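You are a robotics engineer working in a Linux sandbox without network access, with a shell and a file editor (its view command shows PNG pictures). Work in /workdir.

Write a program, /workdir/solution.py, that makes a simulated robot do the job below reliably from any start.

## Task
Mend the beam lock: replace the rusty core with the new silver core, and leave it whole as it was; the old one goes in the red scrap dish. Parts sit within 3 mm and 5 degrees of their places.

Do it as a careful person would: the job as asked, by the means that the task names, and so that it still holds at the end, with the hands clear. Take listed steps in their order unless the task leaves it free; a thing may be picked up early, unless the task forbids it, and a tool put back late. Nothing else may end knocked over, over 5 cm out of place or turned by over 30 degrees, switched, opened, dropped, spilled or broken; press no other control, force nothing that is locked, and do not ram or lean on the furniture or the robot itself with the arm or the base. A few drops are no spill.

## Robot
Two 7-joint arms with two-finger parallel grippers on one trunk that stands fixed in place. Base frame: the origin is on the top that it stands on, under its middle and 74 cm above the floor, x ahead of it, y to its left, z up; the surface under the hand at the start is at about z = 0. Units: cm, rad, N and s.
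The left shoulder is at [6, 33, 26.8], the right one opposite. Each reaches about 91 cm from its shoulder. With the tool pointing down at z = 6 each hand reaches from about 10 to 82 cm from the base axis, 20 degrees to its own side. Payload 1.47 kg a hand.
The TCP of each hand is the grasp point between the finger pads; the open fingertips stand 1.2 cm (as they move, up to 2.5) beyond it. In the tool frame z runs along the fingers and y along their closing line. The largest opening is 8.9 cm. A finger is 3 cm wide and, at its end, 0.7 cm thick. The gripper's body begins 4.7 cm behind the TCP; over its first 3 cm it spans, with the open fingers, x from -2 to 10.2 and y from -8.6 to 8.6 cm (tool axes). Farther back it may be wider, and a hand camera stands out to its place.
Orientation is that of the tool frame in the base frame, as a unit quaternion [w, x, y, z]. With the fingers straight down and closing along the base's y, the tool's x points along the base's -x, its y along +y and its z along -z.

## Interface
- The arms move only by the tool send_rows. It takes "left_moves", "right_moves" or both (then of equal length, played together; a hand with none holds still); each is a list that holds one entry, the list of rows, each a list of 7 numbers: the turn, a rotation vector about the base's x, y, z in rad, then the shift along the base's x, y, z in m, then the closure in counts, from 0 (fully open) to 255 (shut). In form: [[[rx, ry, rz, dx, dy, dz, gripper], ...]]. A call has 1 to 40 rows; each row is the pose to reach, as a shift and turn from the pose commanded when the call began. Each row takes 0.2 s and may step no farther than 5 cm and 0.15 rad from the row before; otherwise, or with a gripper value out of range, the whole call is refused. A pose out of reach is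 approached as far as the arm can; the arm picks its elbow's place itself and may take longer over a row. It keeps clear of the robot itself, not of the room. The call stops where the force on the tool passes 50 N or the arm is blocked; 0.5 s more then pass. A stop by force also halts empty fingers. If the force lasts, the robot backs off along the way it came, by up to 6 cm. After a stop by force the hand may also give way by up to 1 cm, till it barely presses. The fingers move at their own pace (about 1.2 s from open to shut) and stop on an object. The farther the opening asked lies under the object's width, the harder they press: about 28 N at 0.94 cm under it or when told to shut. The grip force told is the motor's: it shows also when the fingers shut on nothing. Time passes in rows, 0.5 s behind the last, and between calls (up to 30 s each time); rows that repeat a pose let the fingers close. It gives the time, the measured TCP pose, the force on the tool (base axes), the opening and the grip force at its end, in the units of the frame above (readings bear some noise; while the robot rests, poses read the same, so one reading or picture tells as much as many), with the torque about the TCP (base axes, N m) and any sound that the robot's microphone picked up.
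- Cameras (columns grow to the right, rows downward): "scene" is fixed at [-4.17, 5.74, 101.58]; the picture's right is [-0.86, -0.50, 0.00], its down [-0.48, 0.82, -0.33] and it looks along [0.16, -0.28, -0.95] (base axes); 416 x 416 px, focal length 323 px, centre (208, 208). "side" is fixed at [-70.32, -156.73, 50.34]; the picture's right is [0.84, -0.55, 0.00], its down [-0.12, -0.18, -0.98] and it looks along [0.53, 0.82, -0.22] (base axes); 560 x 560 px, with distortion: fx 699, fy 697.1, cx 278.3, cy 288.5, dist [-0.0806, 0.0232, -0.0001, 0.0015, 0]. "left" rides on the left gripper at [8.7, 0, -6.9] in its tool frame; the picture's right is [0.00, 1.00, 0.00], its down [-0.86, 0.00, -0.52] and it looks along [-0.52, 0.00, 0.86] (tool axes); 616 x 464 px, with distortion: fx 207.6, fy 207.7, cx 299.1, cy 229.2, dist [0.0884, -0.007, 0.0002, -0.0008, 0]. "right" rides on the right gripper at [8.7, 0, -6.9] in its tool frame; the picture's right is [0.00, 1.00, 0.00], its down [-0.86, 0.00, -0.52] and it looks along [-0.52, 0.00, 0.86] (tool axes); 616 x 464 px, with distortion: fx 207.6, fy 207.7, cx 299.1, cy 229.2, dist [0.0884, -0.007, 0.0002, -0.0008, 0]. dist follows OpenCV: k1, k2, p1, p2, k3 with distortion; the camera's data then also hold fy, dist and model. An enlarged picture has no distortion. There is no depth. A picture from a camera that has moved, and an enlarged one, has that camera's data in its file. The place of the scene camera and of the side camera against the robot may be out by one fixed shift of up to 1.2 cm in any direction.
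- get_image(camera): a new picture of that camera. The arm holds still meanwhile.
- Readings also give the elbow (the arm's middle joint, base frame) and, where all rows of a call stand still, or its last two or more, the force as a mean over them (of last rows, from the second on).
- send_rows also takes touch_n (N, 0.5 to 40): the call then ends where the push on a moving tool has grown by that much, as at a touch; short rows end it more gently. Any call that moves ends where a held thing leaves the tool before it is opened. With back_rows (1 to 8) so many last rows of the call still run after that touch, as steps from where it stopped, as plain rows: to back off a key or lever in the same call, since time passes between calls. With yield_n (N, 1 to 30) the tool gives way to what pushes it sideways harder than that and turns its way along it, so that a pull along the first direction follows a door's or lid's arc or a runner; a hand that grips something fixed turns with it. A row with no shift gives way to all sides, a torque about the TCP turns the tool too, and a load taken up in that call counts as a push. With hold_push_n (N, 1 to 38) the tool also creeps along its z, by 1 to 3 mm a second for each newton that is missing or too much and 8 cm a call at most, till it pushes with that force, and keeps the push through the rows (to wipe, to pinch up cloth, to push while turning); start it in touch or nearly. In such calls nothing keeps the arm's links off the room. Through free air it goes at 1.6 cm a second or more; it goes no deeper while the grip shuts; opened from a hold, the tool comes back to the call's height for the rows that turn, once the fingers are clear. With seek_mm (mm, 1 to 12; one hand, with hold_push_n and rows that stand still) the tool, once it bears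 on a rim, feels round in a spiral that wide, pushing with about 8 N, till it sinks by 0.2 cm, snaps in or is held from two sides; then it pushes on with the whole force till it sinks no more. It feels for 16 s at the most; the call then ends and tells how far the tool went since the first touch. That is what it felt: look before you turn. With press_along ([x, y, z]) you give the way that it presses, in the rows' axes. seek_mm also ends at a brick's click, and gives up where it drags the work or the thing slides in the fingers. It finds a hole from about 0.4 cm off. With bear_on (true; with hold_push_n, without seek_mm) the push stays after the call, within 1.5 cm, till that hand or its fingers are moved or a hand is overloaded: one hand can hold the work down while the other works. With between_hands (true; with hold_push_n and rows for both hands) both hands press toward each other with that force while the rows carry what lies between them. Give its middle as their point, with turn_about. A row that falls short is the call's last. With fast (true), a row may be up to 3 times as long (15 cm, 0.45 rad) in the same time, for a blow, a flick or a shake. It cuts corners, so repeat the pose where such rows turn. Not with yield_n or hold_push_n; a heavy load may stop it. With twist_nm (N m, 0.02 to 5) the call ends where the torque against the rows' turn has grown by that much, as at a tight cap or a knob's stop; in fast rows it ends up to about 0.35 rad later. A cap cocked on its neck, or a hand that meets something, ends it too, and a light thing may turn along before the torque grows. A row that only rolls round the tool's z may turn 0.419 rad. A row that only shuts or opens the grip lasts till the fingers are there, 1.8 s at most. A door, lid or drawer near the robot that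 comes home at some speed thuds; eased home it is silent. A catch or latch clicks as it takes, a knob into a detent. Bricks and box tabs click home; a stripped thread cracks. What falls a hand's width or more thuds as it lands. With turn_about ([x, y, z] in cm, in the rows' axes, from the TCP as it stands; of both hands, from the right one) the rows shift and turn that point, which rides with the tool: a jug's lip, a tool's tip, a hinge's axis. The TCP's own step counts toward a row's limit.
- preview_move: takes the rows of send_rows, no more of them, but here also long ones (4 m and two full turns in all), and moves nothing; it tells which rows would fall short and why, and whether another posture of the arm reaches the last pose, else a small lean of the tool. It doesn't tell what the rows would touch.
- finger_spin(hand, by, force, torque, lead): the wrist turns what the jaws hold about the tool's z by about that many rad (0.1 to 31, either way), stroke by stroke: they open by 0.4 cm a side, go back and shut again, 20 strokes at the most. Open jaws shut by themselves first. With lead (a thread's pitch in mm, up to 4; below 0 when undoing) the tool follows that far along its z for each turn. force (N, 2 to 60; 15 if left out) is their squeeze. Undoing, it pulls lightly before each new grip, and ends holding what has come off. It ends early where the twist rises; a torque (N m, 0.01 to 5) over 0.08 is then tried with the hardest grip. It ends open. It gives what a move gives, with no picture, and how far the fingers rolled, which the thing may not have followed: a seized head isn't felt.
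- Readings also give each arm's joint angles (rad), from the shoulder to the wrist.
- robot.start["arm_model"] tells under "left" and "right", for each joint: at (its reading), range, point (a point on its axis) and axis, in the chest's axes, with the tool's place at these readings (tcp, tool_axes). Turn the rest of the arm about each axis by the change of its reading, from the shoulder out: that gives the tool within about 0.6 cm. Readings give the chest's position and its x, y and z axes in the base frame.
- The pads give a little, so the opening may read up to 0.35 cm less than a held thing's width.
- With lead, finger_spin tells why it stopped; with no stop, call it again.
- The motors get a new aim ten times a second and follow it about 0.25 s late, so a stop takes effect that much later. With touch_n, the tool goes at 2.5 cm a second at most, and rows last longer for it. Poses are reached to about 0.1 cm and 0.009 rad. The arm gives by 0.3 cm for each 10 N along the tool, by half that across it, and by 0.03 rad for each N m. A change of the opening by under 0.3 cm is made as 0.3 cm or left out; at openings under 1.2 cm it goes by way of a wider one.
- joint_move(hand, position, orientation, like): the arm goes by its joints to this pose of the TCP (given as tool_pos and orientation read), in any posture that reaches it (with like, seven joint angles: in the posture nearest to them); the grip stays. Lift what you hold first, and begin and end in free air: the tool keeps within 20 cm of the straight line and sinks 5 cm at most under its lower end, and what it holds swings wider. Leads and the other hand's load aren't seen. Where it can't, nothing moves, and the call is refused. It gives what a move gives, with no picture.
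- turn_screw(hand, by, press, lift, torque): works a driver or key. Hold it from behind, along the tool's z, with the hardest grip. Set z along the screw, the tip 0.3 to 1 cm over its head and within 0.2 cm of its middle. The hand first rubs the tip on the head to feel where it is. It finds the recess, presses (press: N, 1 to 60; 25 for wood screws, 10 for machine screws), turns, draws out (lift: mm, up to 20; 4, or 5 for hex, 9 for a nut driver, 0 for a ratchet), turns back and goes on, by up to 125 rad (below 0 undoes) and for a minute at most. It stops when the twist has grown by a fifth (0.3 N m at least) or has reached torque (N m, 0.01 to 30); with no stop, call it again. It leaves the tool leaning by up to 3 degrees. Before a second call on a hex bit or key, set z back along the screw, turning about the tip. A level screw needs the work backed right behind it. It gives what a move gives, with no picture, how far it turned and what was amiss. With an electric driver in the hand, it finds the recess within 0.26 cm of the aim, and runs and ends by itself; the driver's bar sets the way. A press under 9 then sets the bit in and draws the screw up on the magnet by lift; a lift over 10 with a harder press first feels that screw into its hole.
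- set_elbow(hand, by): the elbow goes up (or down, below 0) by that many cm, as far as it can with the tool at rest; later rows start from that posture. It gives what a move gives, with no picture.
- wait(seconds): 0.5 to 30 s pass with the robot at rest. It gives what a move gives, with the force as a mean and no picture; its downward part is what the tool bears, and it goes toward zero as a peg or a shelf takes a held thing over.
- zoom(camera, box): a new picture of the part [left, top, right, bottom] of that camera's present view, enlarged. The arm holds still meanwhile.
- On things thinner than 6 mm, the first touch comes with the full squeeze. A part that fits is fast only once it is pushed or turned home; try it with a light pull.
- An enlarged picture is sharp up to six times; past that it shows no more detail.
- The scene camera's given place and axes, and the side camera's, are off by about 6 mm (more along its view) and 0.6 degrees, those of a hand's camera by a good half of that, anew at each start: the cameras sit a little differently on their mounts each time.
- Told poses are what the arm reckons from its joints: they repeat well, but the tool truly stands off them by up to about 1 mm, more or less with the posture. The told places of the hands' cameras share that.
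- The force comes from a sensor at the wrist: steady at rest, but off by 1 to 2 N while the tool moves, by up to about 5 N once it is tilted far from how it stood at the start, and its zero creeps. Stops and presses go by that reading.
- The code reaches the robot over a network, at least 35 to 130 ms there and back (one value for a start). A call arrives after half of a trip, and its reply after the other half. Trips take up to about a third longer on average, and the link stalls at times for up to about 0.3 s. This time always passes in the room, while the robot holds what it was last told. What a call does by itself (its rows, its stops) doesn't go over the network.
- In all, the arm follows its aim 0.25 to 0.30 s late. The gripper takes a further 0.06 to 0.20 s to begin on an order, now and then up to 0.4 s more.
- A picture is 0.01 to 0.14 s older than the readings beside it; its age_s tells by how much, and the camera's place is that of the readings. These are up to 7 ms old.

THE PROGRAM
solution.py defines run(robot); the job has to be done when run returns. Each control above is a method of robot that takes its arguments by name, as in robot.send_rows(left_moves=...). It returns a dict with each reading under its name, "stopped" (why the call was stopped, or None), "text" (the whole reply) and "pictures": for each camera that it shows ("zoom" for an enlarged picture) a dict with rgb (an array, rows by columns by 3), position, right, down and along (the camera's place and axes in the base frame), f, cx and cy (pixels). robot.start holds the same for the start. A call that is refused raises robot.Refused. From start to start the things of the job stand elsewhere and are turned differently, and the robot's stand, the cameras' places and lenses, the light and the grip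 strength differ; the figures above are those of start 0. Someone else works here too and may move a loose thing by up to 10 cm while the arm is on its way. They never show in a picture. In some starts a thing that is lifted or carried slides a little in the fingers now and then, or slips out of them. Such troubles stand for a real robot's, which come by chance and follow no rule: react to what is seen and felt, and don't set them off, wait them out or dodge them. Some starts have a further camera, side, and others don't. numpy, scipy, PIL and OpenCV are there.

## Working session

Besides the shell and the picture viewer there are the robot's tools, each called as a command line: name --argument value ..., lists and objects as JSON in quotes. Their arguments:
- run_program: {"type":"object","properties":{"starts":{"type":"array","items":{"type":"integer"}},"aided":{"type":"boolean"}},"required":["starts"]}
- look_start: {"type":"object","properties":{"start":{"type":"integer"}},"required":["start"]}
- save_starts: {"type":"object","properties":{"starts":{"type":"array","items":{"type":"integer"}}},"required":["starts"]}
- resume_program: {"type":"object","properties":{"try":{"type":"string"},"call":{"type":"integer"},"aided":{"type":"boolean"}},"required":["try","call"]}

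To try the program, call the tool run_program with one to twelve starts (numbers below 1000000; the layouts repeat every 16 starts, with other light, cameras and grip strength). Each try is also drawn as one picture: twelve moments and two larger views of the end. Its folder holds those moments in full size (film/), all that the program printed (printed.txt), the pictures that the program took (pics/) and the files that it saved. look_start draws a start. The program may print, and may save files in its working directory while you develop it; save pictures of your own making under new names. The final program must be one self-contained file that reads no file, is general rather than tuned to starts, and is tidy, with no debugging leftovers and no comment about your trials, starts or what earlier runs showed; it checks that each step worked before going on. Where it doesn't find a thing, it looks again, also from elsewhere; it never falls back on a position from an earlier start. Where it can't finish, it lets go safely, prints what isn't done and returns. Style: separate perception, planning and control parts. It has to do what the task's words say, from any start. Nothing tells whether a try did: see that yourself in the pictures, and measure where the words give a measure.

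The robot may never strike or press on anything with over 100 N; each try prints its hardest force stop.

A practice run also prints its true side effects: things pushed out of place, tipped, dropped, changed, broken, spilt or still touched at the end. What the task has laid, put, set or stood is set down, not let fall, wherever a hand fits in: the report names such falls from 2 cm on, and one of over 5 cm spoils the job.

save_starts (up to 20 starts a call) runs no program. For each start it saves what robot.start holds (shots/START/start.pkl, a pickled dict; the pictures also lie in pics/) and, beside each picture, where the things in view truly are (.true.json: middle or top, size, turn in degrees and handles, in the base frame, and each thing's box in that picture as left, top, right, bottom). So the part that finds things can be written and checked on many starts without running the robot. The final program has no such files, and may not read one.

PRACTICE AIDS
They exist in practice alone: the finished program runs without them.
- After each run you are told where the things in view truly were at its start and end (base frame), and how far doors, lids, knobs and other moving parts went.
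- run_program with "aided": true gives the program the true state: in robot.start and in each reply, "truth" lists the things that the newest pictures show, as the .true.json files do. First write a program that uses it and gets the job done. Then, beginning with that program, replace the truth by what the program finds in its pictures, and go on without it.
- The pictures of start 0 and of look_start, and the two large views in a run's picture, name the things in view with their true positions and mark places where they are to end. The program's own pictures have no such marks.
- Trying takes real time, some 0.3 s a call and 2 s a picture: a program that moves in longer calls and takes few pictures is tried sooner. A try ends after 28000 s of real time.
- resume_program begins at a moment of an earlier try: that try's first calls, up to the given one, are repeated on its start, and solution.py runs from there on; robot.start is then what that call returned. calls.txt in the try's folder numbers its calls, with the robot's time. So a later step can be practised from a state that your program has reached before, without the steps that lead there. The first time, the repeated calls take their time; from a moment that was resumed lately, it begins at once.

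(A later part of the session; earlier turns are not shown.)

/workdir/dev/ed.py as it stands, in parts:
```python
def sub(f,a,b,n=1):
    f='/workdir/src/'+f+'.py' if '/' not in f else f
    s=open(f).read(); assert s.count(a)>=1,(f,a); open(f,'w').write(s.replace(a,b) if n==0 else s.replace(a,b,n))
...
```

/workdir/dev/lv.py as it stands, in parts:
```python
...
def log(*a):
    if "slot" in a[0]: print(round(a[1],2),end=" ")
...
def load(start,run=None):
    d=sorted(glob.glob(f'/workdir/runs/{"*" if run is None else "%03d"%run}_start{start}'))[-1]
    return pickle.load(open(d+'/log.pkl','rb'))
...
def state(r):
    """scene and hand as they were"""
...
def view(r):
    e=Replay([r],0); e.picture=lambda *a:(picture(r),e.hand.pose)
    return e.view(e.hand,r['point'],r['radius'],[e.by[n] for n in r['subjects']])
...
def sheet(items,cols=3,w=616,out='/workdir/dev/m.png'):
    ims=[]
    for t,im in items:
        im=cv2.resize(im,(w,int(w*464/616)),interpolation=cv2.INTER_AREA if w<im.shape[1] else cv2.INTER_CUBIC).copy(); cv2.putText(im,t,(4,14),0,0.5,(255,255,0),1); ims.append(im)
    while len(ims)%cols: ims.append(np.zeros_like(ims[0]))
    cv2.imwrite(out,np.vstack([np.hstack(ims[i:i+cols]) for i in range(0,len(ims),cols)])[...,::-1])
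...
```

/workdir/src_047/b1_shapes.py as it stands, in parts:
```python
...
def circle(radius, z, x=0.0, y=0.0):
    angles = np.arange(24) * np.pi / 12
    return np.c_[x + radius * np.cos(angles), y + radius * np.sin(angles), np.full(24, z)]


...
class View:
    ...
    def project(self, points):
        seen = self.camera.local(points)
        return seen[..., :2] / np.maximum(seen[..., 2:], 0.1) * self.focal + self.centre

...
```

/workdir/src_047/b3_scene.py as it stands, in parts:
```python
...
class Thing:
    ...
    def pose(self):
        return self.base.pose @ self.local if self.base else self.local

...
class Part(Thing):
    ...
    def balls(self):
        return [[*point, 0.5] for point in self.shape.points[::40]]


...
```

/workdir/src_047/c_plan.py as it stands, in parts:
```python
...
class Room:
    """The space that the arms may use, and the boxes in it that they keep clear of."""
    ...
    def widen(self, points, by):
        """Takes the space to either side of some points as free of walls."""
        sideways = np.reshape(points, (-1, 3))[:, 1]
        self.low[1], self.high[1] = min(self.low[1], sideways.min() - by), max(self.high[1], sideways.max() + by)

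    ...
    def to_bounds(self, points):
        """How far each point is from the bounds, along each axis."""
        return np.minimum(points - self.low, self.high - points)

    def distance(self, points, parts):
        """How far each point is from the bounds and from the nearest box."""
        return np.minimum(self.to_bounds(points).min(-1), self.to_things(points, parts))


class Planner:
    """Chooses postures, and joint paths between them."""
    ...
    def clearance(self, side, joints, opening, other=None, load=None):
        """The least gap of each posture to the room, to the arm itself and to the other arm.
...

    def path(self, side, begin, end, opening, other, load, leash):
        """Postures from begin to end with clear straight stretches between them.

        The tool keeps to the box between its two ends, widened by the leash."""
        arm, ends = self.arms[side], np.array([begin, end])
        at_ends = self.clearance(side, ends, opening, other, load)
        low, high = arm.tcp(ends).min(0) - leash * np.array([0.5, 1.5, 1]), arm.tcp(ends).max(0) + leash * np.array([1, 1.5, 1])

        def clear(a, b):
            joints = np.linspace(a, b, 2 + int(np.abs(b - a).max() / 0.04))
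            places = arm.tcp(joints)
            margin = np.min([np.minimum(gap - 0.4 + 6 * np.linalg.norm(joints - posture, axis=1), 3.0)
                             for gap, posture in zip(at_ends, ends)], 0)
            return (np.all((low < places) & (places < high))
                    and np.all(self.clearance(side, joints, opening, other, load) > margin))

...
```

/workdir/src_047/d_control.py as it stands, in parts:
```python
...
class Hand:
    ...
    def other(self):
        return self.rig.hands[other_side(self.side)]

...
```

View /workdir/dev/m.png

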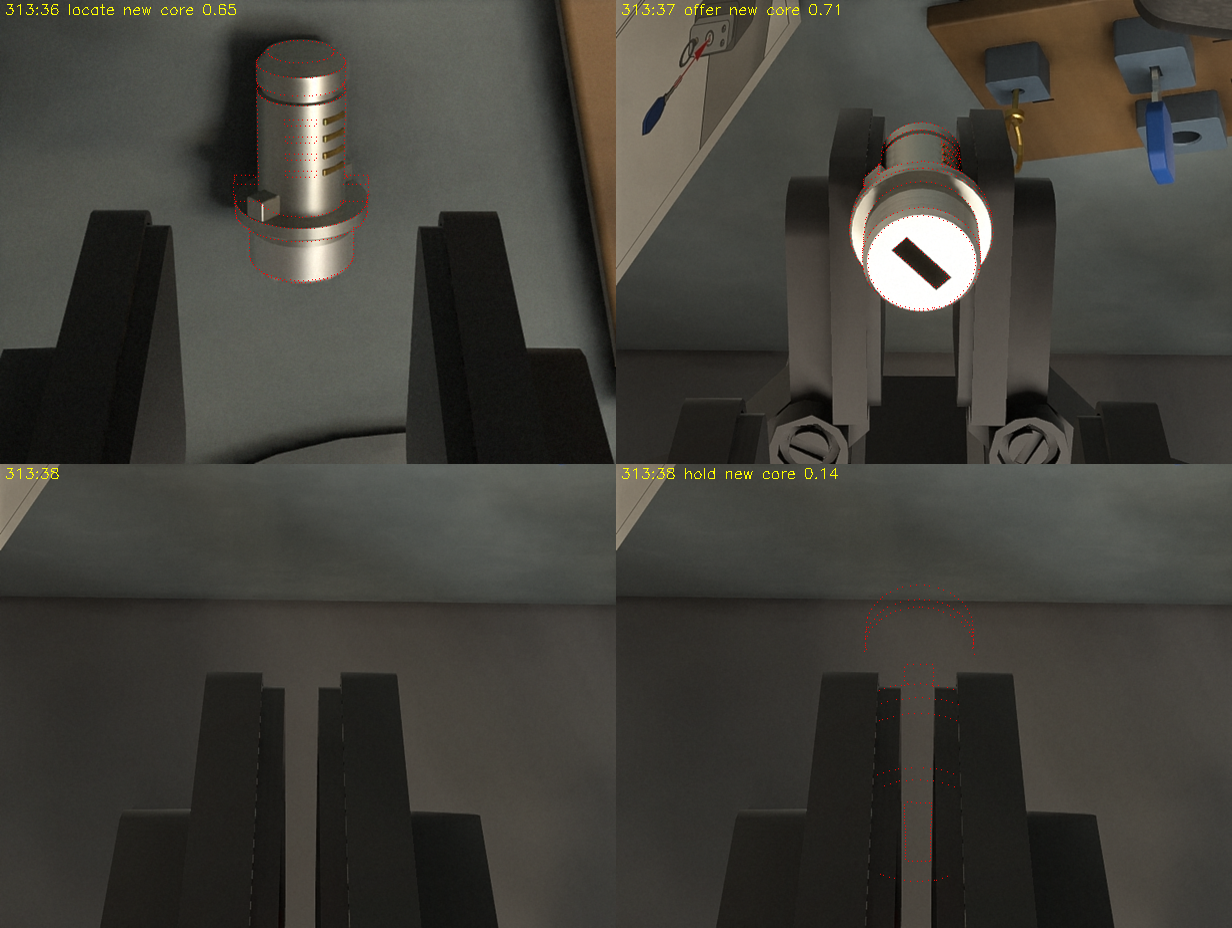

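```bash
cd /workdir; grep -v "by joints\|letters" runs/048_start313/log.txt | grep -n "TROUBLE\|  pick\|shoved\|resolve.* 0\.[5-9]\|discover.* 0\.[6-9][0-9]* *$" | cut -c1-150 | tail -30; cd dev; python - <<'E'
from lv import *
L=load(313)
for i in range(630,667):
    r=L[i]
    print(i,r['side'],r['point'].round(1),round(r['radius'],1),[(n['tag'],round(n['support'],2),n['pose'] and n['pose'][0].round(1)) for n in r['notes']][:2])
E
```

```text
7:   [3] discover 0.76  r leaflet 0.8 
8:   [3] discover 0.71  r leaflet 0.8 
9:   [9] discover 0.97  r scrap dish 0.83 
13:   [11] discover 0.91  l stand 0.9 
14:   [11] discover 0.67  l stand 0.9 
16:   [13] discover 0.70  l new core 0.69 
54:   [27] discover 0.92  l plate 0.83 
55:   [27] discover 0.92  l plate 0.69 
56:   [27] discover 0.73  l plate 0.69 
57:   [27] discover 0.73  l plate 0.83 
58:   [27] discover 0.57  l plate 0.83 
59:   [27] discover 0.57  l plate 0.69 
71:   [31] discover 0.94  l rusty core 0.86 
73:   [33] resolve l rusty core 0.78 
74:   [34] resolve l rusty core 0.78 
78:  pick left 0.88 [1.52 0.15] skew -0.0 lean -1.0 2.22 Hold.END
86:  TROUBLE the left arm met something at [28.  6. 22.]
87:  TROUBLE the new core left the fingers
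221:  TROUBLE the new core isn't seen
373:  TROUBLE the new core isn't seen
521:  TROUBLE the new core isn't seen
673:  TROUBLE the left arm finds no way to [74. 55. 17.]
739:   [541] discover 0.79  r new core 0.66 
755:  pick right -0.63 [0.03 1.15] skew -0.0 lean -1.0 2.9 Hold.BODY
761:   [546] discover 0.82  r new core 0.68 
765:  pick right 0.91 [-0.05 -1.53] skew 0.0 lean -1.0 2.22 Hold.END
774:  TROUBLE the new core left the fingers
846:  TROUBLE the left arm finds no way to [37. 11. 17.]
932:   [660] discover 0.61  l new core 0.68 
936:  pick left 0.91 [ 0.07 -1.52] skew 0.0 lean -1.0 2.22 Hold.END
630 right [ 20.5 -14.5   5.4] 4.2 [('discover 0.70 ', np.float64(0.34), array([ 20.4, -14.5,   7.8])), ('discover 0.69 lean', np.float64(0.36), array([ 20.4, -15.2,   5.4]))]
631 right [ 9.3 -4.9  1. ] 4.2 []
632 right [16.4  7.8  5.8] 4.5 [('resolve', np.float64(0.31), array([16.4,  9.2,  5.4]))]
633 right [16.4  7.8  5.8] 4.5 [('resolve', np.float64(0.31), array([16.4,  9.2,  5.4]))]
634 left [22.  19.4  0. ] 21.9 []
635 left [23.9 25.   1.9] 4.2 [('discover 0.69 ', np.float64(0.29), array([24.7, 22.8,  1.3])), ('discover 0.64 ', np.float64(0.4), array([23.7, 26.2,  2.9]))]
636 left [19.2 20.9  3.3] 4.2 [('discover 0.64 ', np.float64(0.38), array([22. , 21.9,  3.1])), ('discover 0.65 lean', np.float64(0.32), array([20.6, 22.5,  1.5]))]
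637 left [16.4 13.5  7.4] 4.2 [('discover 0.70 ', np.float64(0.37), array([15.9, 13.5,  5.1])), ('discover 0.62 ', np.float64(0.33), array([15.9, 13.7,  8.1]))]
638 left [20.8 13.8  1. ] 4.2 []
639 left [17.4 28.4  2.8] 4.2 []
640 right [24.9 23.5  3.9] 4.5 [('resolve', np.float64(0.33), array([23.9, 26. ,  0.6]))]
641 right [24.9 23.5  3.9] 4.5 [('resolve', np.float64(0.33), array([23.9, 26. ,  0.6]))]
642 right [ 22.  -28.6   0. ] 21.9 []
643 right [ 20.5 -22.7   5.6] 4.2 [('discover 0.67 ', np.float64(0.36), array([ 18.3, -22.5,   5.2])), ('discover 0.63 ', np.float64(0.37), array([ 21.7, -22.3,   5.6]))]
644 right [ 21.1 -32.9   1.5] 4.2 [('discover 0.63 ', np.float64(0.33), array([ 20.9, -30.4,   0.9]))]
645 right [ 35.3 -28.6   3.2] 4.2 [('discover 0.83 ', np.float64(0.33), array([ 34.9, -28.6,   0.8])), ('discover 0.75 ', np.float64(0.32), array([ 35.1, -28.4,   4. ]))]
646 right [ 13.  -15.    5.6] 4.2 [('discover 0.64 lean', np.float64(0.37), array([ 15.5, -15.4,   5.1]))]
647 right [ 11.8 -22.7   1.9] 4.2 []
648 right [ 21.1 -23.3   6.2] 4.5 [('resolve', np.float64(0.32), array([ 21.6, -22.6,   2.4]))]
649 right [ 21.1 -23.3   6.2] 4.5 [('resolve', np.float64(0.32), array([ 21.6, -22.6,   2.4]))]
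650 left [42.  -4.6  0. ] 21.9 []
651 left [40.8 -7.7  1. ] 4.2 [('discover 0.66 ', np.float64(0.44), array([41. , -5.4,  0.6])), ('discover 0.55 ', np.float64(0.44), array([39.6, -5.6,  0.6]))]
652 left [48.2 12.1  2.4] 4.2 [('discover 0.55 ', np.float64(0.36), array([48. , 12.5, -0. ])), ('discover 0.62 ', np.float64(0.35), array([47.8, 12.4,  3.2]))]
653 left [40.2 -7.1  0.9] 4.5 [('resolve', 0, None)]
654 left [40.2 -7.1  0.9] 4.5 [('resolve', 0, None)]
655 left [42.  19.4  0. ] 21.9 []
656 left [43.5 21.6  1. ] 4.2 [('discover 0.60 ', np.float64(0.34), array([44.7, 23.4,  0.6])), ('discover 0.53 ', np.float64(0.32), array([43.5, 19.5,  0.6]))]
657 left [36.7 23.4  2.4] 4.2 []
658 left [53.1 23.1  2.4] 4.2 []
659 left [22.  41.4  0. ] 21.9 []
660 left [36.8 43.9  1. ] 4.2 [('discover 0.61 ', np.float64(0.68), array([37. , 41.4,  0.6])), ('discover 0.54 ', np.float64(0.37), array([37.3, 46.6,  0.6]))]
661 left [36.9 43.7  1. ] 3.0 [('locate', np.float64(0.62), array([37.1, 41.3,  0.7]))]
662 right [30.  -1.4 31.7] 3.0 [('offer', np.float64(0.7), array([30. , -0.1, 30. ]))]
663 right [30.  -2.3 32.7] 2.7 [('hold', np.float64(0.64), array([30. , -1.4, 31.5]))]
664 right [16.5 -4.6  7.5] 6.0 [('locate', np.float64(0.69), array([16.5, -4.7,  0. ]))]
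665 right [16.5 -4.6 13.5] 2.7 [('hold', np.float64(0.68), array([16.5, -4.6, 12.1]))]
666 right [16.5 -4.7  7.5] 6.0 [('locate', np.float64(0.75), array([16.5, -4.7, -0. ]))]
```

```bash
cd /workdir; ls shots/3 shots/3/pics; python - <<'E'
import cv2,numpy as np,glob
ims=[cv2.imread(sorted(glob.glob(f'/workdir/shots/{s}/pics/*scene.png'))[0]) for s in (0,1,3,4,9,13,14,15)]
print([i.shape for i in ims])
ims=[cv2.resize(i,(420,420)) for i in ims]
cv2.imwrite('dev/m.png',np.vstack([np.hstack(ims[:4]),np.hstack(ims[4:])]))
E
```

```text
shots/3:
pics
start.pkl

shots/3/pics:
000_left.json
000_left.png
000_left.true.json
000_right.json
000_right.png
000_right.true.json
000_scene.json
000_scene.png
000_scene.true.json
000_side.json
000_side.png
000_side.true.json
[(416, 416, 3), (416, 416, 3), (416, 416, 3), (416, 416, 3), (416, 416, 3), (416, 416, 3), (416, 416, 3), (416, 416, 3)]
```

View /workdir/dev/m.png

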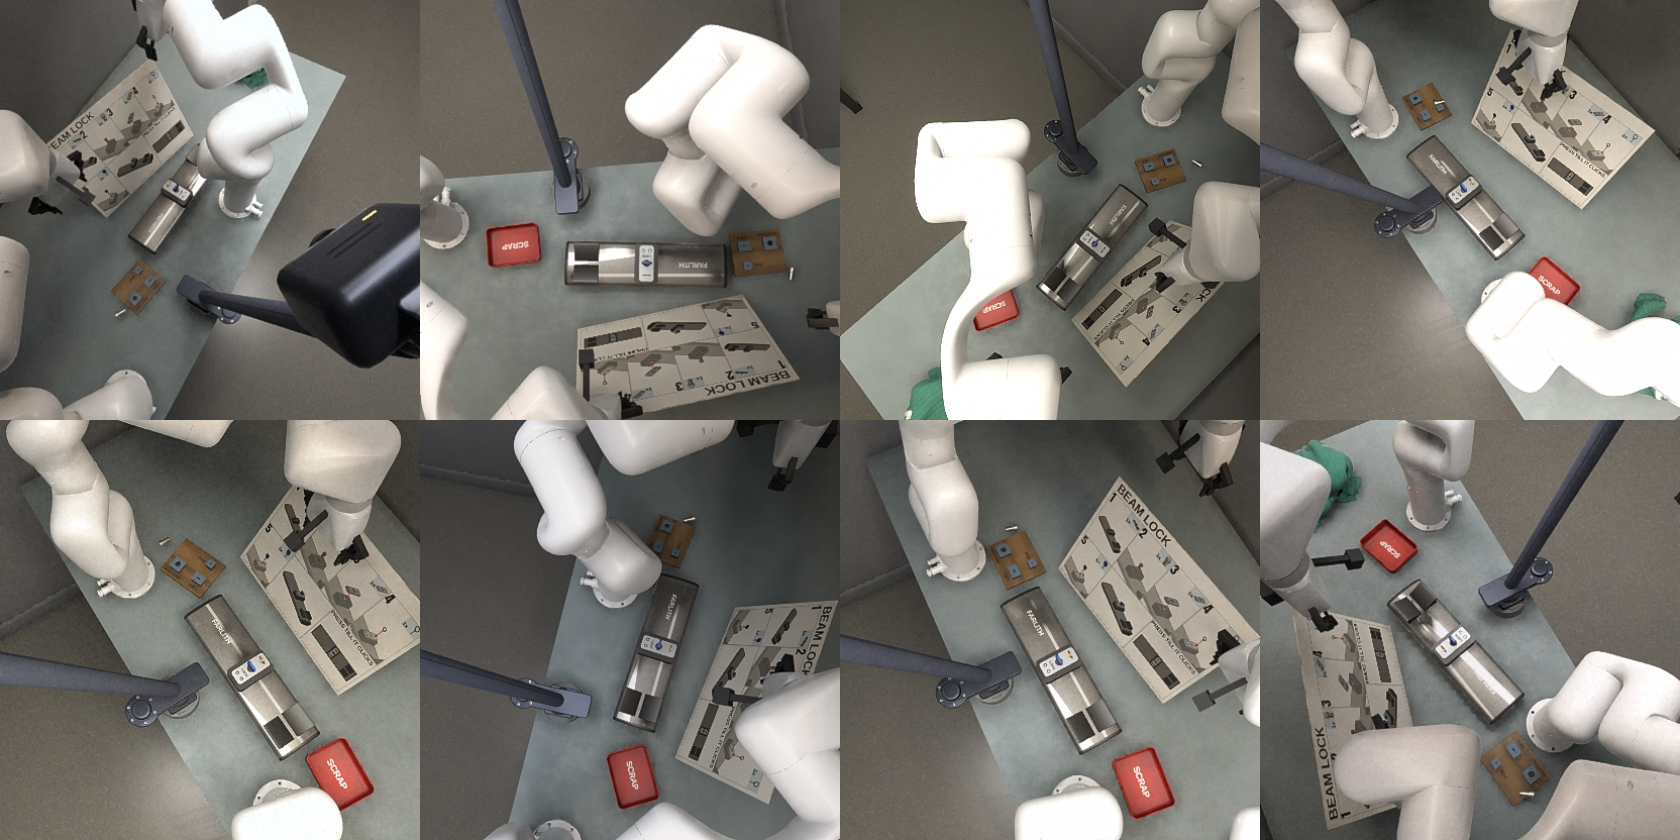

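```bash
cd /workdir/dev; python - <<'E'
from lv import *
L=load(313)
for i in range(538,548):
    r=L[i]
    print(i,r['side'],r['point'].round(1),round(r['radius'],1),[(n['tag'],round(float(n['support']),2),n['pose'] and n['pose'][0].round(1)) for n in r['notes']][:2])
print({k:v[0][0].round(1) for k,v in L[540]['scene'].items()})
p=max(L[541]['notes'],key=lambda n:n['support'])['pose'][0]
items=[]
for i in range(39,541):
    r=L[i]
    if r['radius']<10: continue
    v=view(r); px=v.project(p)
    if np.all((px>5)&(px<[610,458])):
        im=v.rgb.copy(); cv2.circle(im,tuple(px.astype(int)),30,(255,255,0),1); items.append((f"{i} {r['point'].round()} d={np.linalg.norm((p-r['point'])[:2]):.0f}",im))
print(len(items))
sheet(items[:9],3,520)
E
```

```text
538 right [33.  -9.6  2.4] 4.2 []
539 right [ 31.8 -14.2   0.8] 4.2 []
540 right [ 42.  -28.6   0. ] 21.9 []
541 right [ 27.2 -25.8   1. ] 4.2 [('discover 0.79 ', 0.66, array([ 27.1, -28.2,   0.6])), ('discover 0.67 ', 0.39, array([ 24.5, -27.2,   0.6]))]
542 right [ 34.  -29.2   1.8] 4.2 [('discover 0.64 ', 0.37, array([ 33.2, -26.6,   1.6])), ('discover 0.80 ', 0.31, array([ 36.6, -28.5,   0.9]))]
543 right [ 27.1 -25.9   1. ] 3.0 [('locate', 0.69, array([ 27. , -28.1,   0.7]))]
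544 right [ 32.  -37.8   0. ] 4.2 []
545 right [ 32.  -39.4   0. ] 7.5 []
546 right [ 32. -37.   1.] 4.2 [('discover 0.82 ', 0.68, array([ 31.9, -39.4,   0.7])), ('discover 0.61 ', 0.3, array([ 31.3, -39.2,   0.6]))]
547 right [ 32. -37.   1.] 3.0 [('locate', 0.66, array([ 31.9, -39.4,   0.7]))]
{'beam lock': array([16.5, -4.6,  0. ]), 'stand': array([20.4, 26.1,  0. ]), 'scrap dish': array([ 20.6, -33.5,   0.1]), 'leaflet': array([32. ,  1.1,  0. ]), 'key': array([ 3.4, -2. ,  0.9]), 'ring pin': array([3.4, 3. , 0.9]), 'plate': array([ 36. , -28.7,  -0. ]), 'rusty core': array([ 21.8, -31.8,   0.5])}
10
```

View /workdir/dev/m.png

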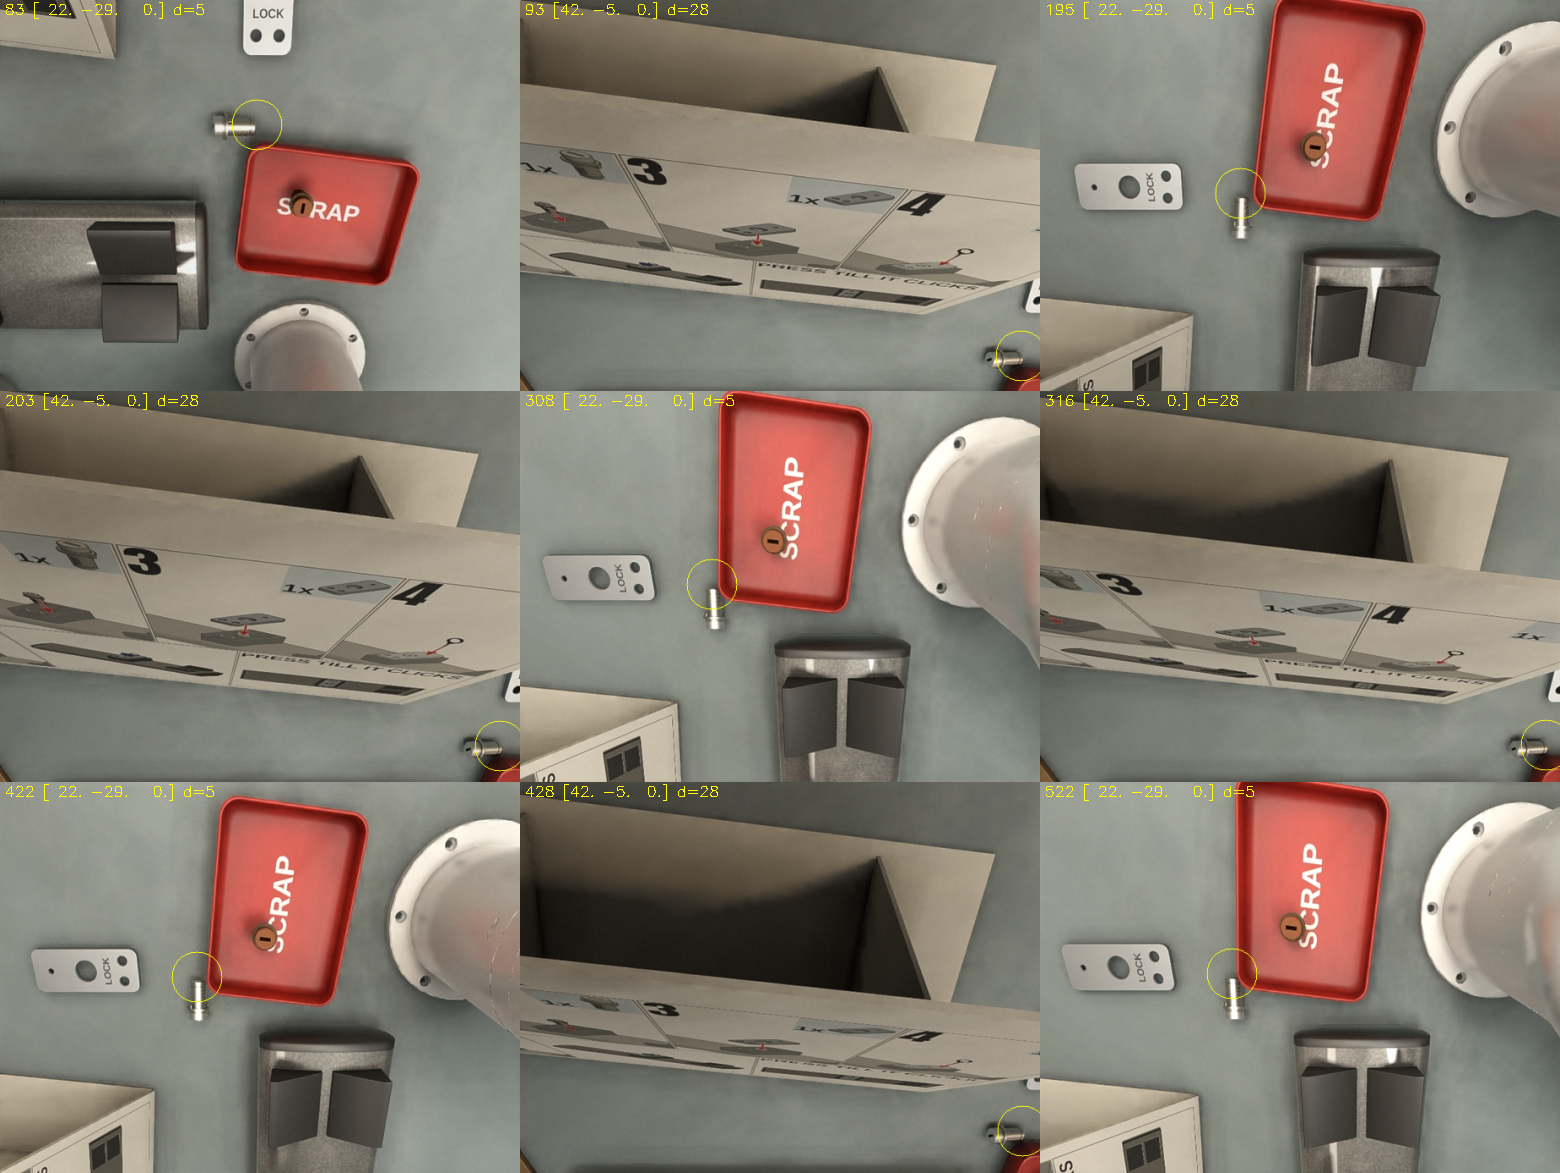

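```bash
cd /workdir; cat dev/drop2.py; echo ------; cat dev/exp_foot.py; echo -----; cat dev/ed.py dev/build.sh dev/final.py; grep -h "TROUBLE" runs/04[2-8]*/log.txt | sed 's/\[.*\]//' | sort | uniq -c | sort -rn; grep -l "not where it was" runs/*/log.txt
```

```text
# lets parts slip on purpose during the real job
class Slip(Spy):
    def __init__(s,r):
        Spy.__init__(s,r); s.rng=np.random.default_rng(int(r.start['pictures']['scene']['rgb'].sum())); s.plan={}; s.n=0
    def send_rows(s,**k):
        go=Spy.__getattr__(s,'send_rows')
        side='left' if 'left_moves' in k else 'right'; h=JOB[0].hands[side]; rows=k[side+'_moves'][0]
        if h.part and h.part.base is h and len(k)==1 and len(rows)>2 and rows[-1][6]==255 and np.linalg.norm(rows[-1][3:6])>0.04:
            n=h.part.name
            if n not in s.plan: s.plan[n]=s.rng.integers(0,4 if 'core' not in n else 2) if n in WHICH and s.rng.random()<WHICH[n] else -1
            s.plan[n]-=1
            if s.plan[n]==-1:
                j=s.rng.integers(1,len(rows)); go(**{side+'_moves':[rows[:j+1]]})
                c=255*(1-(h.width+0.8)/8.88)
                go(**{side+'_moves':[[[0,0,0,0,0,0,c]]*4]}); o=go(**{side+'_moves':[[[0,0,0,0,0,0,255]]*3]})
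                log('DROP',n,o[side+'_tool_pos']); o['stopped']='left the tool'; return o
        return go(**k)
Spy0=Spy
def run(robot):
    try: _run(Slip(robot))
    finally:
        pickle.dump(LOG,open('log.pkl','wb')); OUT.close(); REPL.close()
        print(''.join(l for l in open('log.txt') if 'TROUBLE' in l)[:600],'cpu',round(time.process_time()))
WHICH={'key':.6,'ring pin':.8,'plate':.5,'rusty core':.4,'new core':.5}
------

# puts key and pin at the beam's foot, and turns the plate over
_park=Job.park; DONE=set()
def park(job,part):
    sc=job.scene; L=sc.lock.pose; rng=np.random.default_rng(int(job.rig.robot.start['pictures']['scene']['rgb'].sum())+len(DONE))
    if part.name in DONE or part.name not in FOOT+FLIP: return _park(job,part)
    if part.pose is None: job.recover(part)
    hand=job.fetch(part,[],False)
    if part.name in FLIP:
        job.lay_aside(hand); DONE.add(part.name); log('FLIP')
        part.put(part.pose@Pose([0,0,0.8],DOWN)); _rs=Eyes.right_side
        hand=job.fetch(part,[L@part.home.seats[0]],True); log('FLIPPED'); job.lay_aside(hand); return
    for _ in range(60):
        x,s,yaw=rng.uniform(-18,9),rng.choice([-1,1]),rng.uniform(0,6.3)
        tool=L@Pose([x,s*9.5,2.7],spin(UP,yaw)@hand.slant); mid=(tool@part.local)([0,0,part.length/2]); tool=tool.shifted((L([x,s*9,0])-mid)*[1,1,0])
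        push=[L@Pose([x,s*y,0.1+fingertip(0)],spin(UP,q)@DOWN) for q in (rng.choice([-1,1])*np.pi/2,) for y in (14,rng.uniform(7.9,8.6))]
        if job.planner.elbow_room(part,tool,2)>0.3 and job.planner.ease(hand,approach(tool))>0.4 and min(job.planner.elbow_room(part,t,0) for t in push)>0 and job.planner.merit(hand.side,approach(push[0])+push[1:],0)>0.1: break
    else: DONE.add(part.name); log('NOFOOT'); return _park(job,part)
    hand.travel(approach(tool,9)); job.set_down(hand,tool,0); DONE.add(part.name)
    hand.set_opening(0); hand.travel(approach(push[0])+push[1:]); hand.settle(push[0].shifted(2*UP)); hand.move(push[0],0.3,touch_n=4); hand.move(push[1].shifted((hand.aim.pos[2]-push[1].pos[2]+0.03)*UP),0.3,touch_n=4)
    hand.move(hand.pose.shifted(L.rot@[0,s,0])); hand.slide(9*UP); part.put(L@Pose([x,s*7,8])); part.lose(); log('FOOT',part.name,x,s)
    job.recover(part); log('AT',L.local(TRUTH[NAMES[part.name]]['centre']),L.local(part.middle),part.pose.rot[:,2]@L.rot)
Job.park=park
FOOT=[]; FLIP=['plate']
-----
def sub(f,a,b,n=1):
    f='/workdir/src/'+f+'.py' if '/' not in f else f
    s=open(f).read(); assert s.count(a)>=1,(f,a); open(f,'w').write(s.replace(a,b) if n==0 else s.replace(a,b,n))
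def between(f,a,b,new):
    f='/workdir/src/'+f+'.py' if '/' not in f else f
    s=open(f).read(); i=s.index(a); j=s.index(b,i); open(f,'w').write(s[:i]+new+s[j:])
cd /workdir; cat src/a_head.py src/b1_shapes.py src/b2_models.py src/b3_scene.py src/c_plan.py src/d_control.py src/e_job.py dev/hook.py $@ > solution.py; python -m pyflakes solution.py 2>/dev/null; python -c "import solution"
import re,subprocess
out=[]
for f in 'a_head b1_shapes b2_models b3_scene c_plan d_control e_job'.split():
    for l in open(f'/workdir/src/{f}.py'):
        if re.match(r'^\s*((if|for) .*: )?(log|note)\(',l) or l.rstrip().endswith('# dev'): continue
        out.append(l)
s=''.join(out)
assert not re.search(r'(?<![.\w])(log|note)\(',s)
open('/workdir/solution.py','w').write(s)
subprocess.run('cd /workdir; python -m pyflakes solution.py; python -c "import solution"; wc solution.py; awk "length>125" solution.py | wc -l',shell=True)
     20   TROUBLE the ring pin isn't seen
     16   TROUBLE the left arm can't get out of the way
     13   TROUBLE the plate isn't seen
      8   TROUBLE the ring pin left the fingers
      7   TROUBLE the plate left the fingers
      3   TROUBLE the new core isn't seen
      2   TROUBLE the ring pin is not where it was
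      2   TROUBLE the plate is not where it was
      2   TROUBLE the new core left the fingers
      2   TROUBLE the left arm finds no way to 
      1   TROUBLE the left arm met something at 
runs/024_start180/log.txt
runs/024_start189/log.txt
runs/027_start193/log.txt
runs/031_start196/log.txt
runs/031_start198/log.txt
runs/032_start220/log.txt
runs/045_start6/log.txt
runs/045_start9/log.txt
runs/046_start2/log.txt
```

```bash
cd /workdir/dev; python - <<'E'
from lv import *
import glob
for d in sorted(glob.glob('/workdir/runs/048*')):
    L=pickle.load(open(d+'/log.pkl','rb'))
    print(d[-3:], 'lock',L[-1]['scene']['beam lock'][0][0].round(0),'leaflet',L[-1]['scene']['leaflet'][0][0].round(0),[r['point'].round(0) for r in L if any(n['tag']=='offer' for n in r['notes'])])
L=load(307); r=L[-1]
print(r['hands']['left'])
sc,hand,by=state(r)
start=pickle.load(open('/workdir/shots/3/start.pkl','rb'))
room=Room(sc); room.widen(sc.lock.pose.pos,60); P=Planner(start,room)
print(room.low,room.high)
print(P.clearance('left',hand.joints[None],hand.opening,(hand.other.joints,hand.other.opening),[]))
t=time.time(); w=P.path('left',hand.joints,np.r_[P.REST[:6],hand.joints[6]],hand.opening,(hand.other.joints,hand.other.opening),[],100); print(w,time.time()-t)
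E
```

```text
303 lock [18.  6. -0.] leaflet [34. 13. -0.] [array([28., -1., 17.])]
304 lock [ 23. -24.   0.] leaflet [ 36. -27.  -0.] [array([28.,  1., 17.])]
305 lock [21. 18.  0.] leaflet [32. 21.  0.] [array([28., -1., 17.]), array([28., -2., 17.])]
306 lock [ 21. -22.  -0.] leaflet [ 35. -23.  -0.] [array([28., -1., 17.])]
307 lock [ 23. -14.  -0.] leaflet [ 34. -12.  -0.] []
308 lock [14. -3.  0.] leaflet [34. -4.  0.] [array([28., -1., 17.]), array([28.,  2., 17.])]
309 lock [21. 15.  0.] leaflet [35. 21.  0.] [array([28., -2., 17.]), array([28., -1., 15.])]
310 lock [14. -4. -0.] leaflet [33. -7.  0.] [array([29., -1., 16.])]
311 lock [ 23. -15.   0.] leaflet [ 36. -17.  -0.] [array([28.,  1., 17.])]
312 lock [ 24. -14.  -0.] leaflet [36. -9. -0.] [array([27.,  1., 17.])]
313 lock [16. -5.  0.] leaflet [32.  1.  0.] [array([28., -1., 17.]), array([28.,  1., 24.]), array([30., -1., 32.])]
((array([59.1 , 14.86, 34.99]), array([[-0., -1., -0.],
       [-1., -0.,  0.],
       [-0.,  0., -1.]])), 7.44, array([ 2.8 , -0.46, -2.18,  1.27, -0.37,  1.6 , -1.02]))
[-35.   -73.71   0.  ] [68. 49. 88.]
[1.31]
None 2.199144124984741
```

```bash
cd /workdir; cp -r src src_048; cd dev; python - <<'E'
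from ed import *
sub('c_plan','''    def path(self, side, begin, end, opening, other, load, leash):
        """Postures from begin to end with clear straight stretches between them.

        The tool keeps to the box between its two ends, widened by the leash."""''','''    def path(self, side, begin, end, opening, other, load, leash, berth):
        """Postures from begin to end with straight stretches between them that give all things a berth.

        The tool keeps to the box between its two ends, widened by the leash."""''')
sub('c_plan','posture, axis=1), 3.0)','posture, axis=1), berth)')
E
python - <<'E'
from lv import *
L=load(307); r=L[-1]
sc,hand,by=state(r)
start=pickle.load(open('/workdir/shots/3/start.pkl','rb'))
room=Room(sc); room.widen(sc.lock.pose.pos,60); P=Planner(start,room)
arm=P.arms['left']; c,rad,l=arm.balls(hand.joints,hand.opening); d=room.distance(c[0],True)-rad; k=d.argmin(); print(c[0][k],rad[k],l[k],d[k],room.to_bounds(c[0][k]))
for berth in (3,3,3,2,2,2,1.2,1.2,1.2):
  t=time.time(); w=P.path('left',hand.joints,np.r_[P.REST[:6],hand.joints[6]],hand.opening,(hand.other.joints,hand.other.opening),[],100,berth); print(berth,w and len(w),time.time()-t)
print(hand.other.joints, P.clearance('left',np.r_[P.REST[:6],hand.joints[6]][None],hand.opening,(hand.other.joints,hand.other.opening),[]))
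E
```

```text
[ 6.   32.98  2.81] 5.2 0 -2.3900000000000015 [41.   16.02  2.81]
3 None 2.204061985015869
3 None 2.3691225051879883
3 None 2.3291068077087402
2 None 2.530482292175293
2 None 2.4795143604278564
2 None 2.7019193172454834
1.2 2 0.004164934158325195
1.2 2 0.004074811935424805
1.2 2 0.0040111541748046875
[ 2.25  0.41 -2.31  1.75  0.07  1.55  2.57] [4.72]
```

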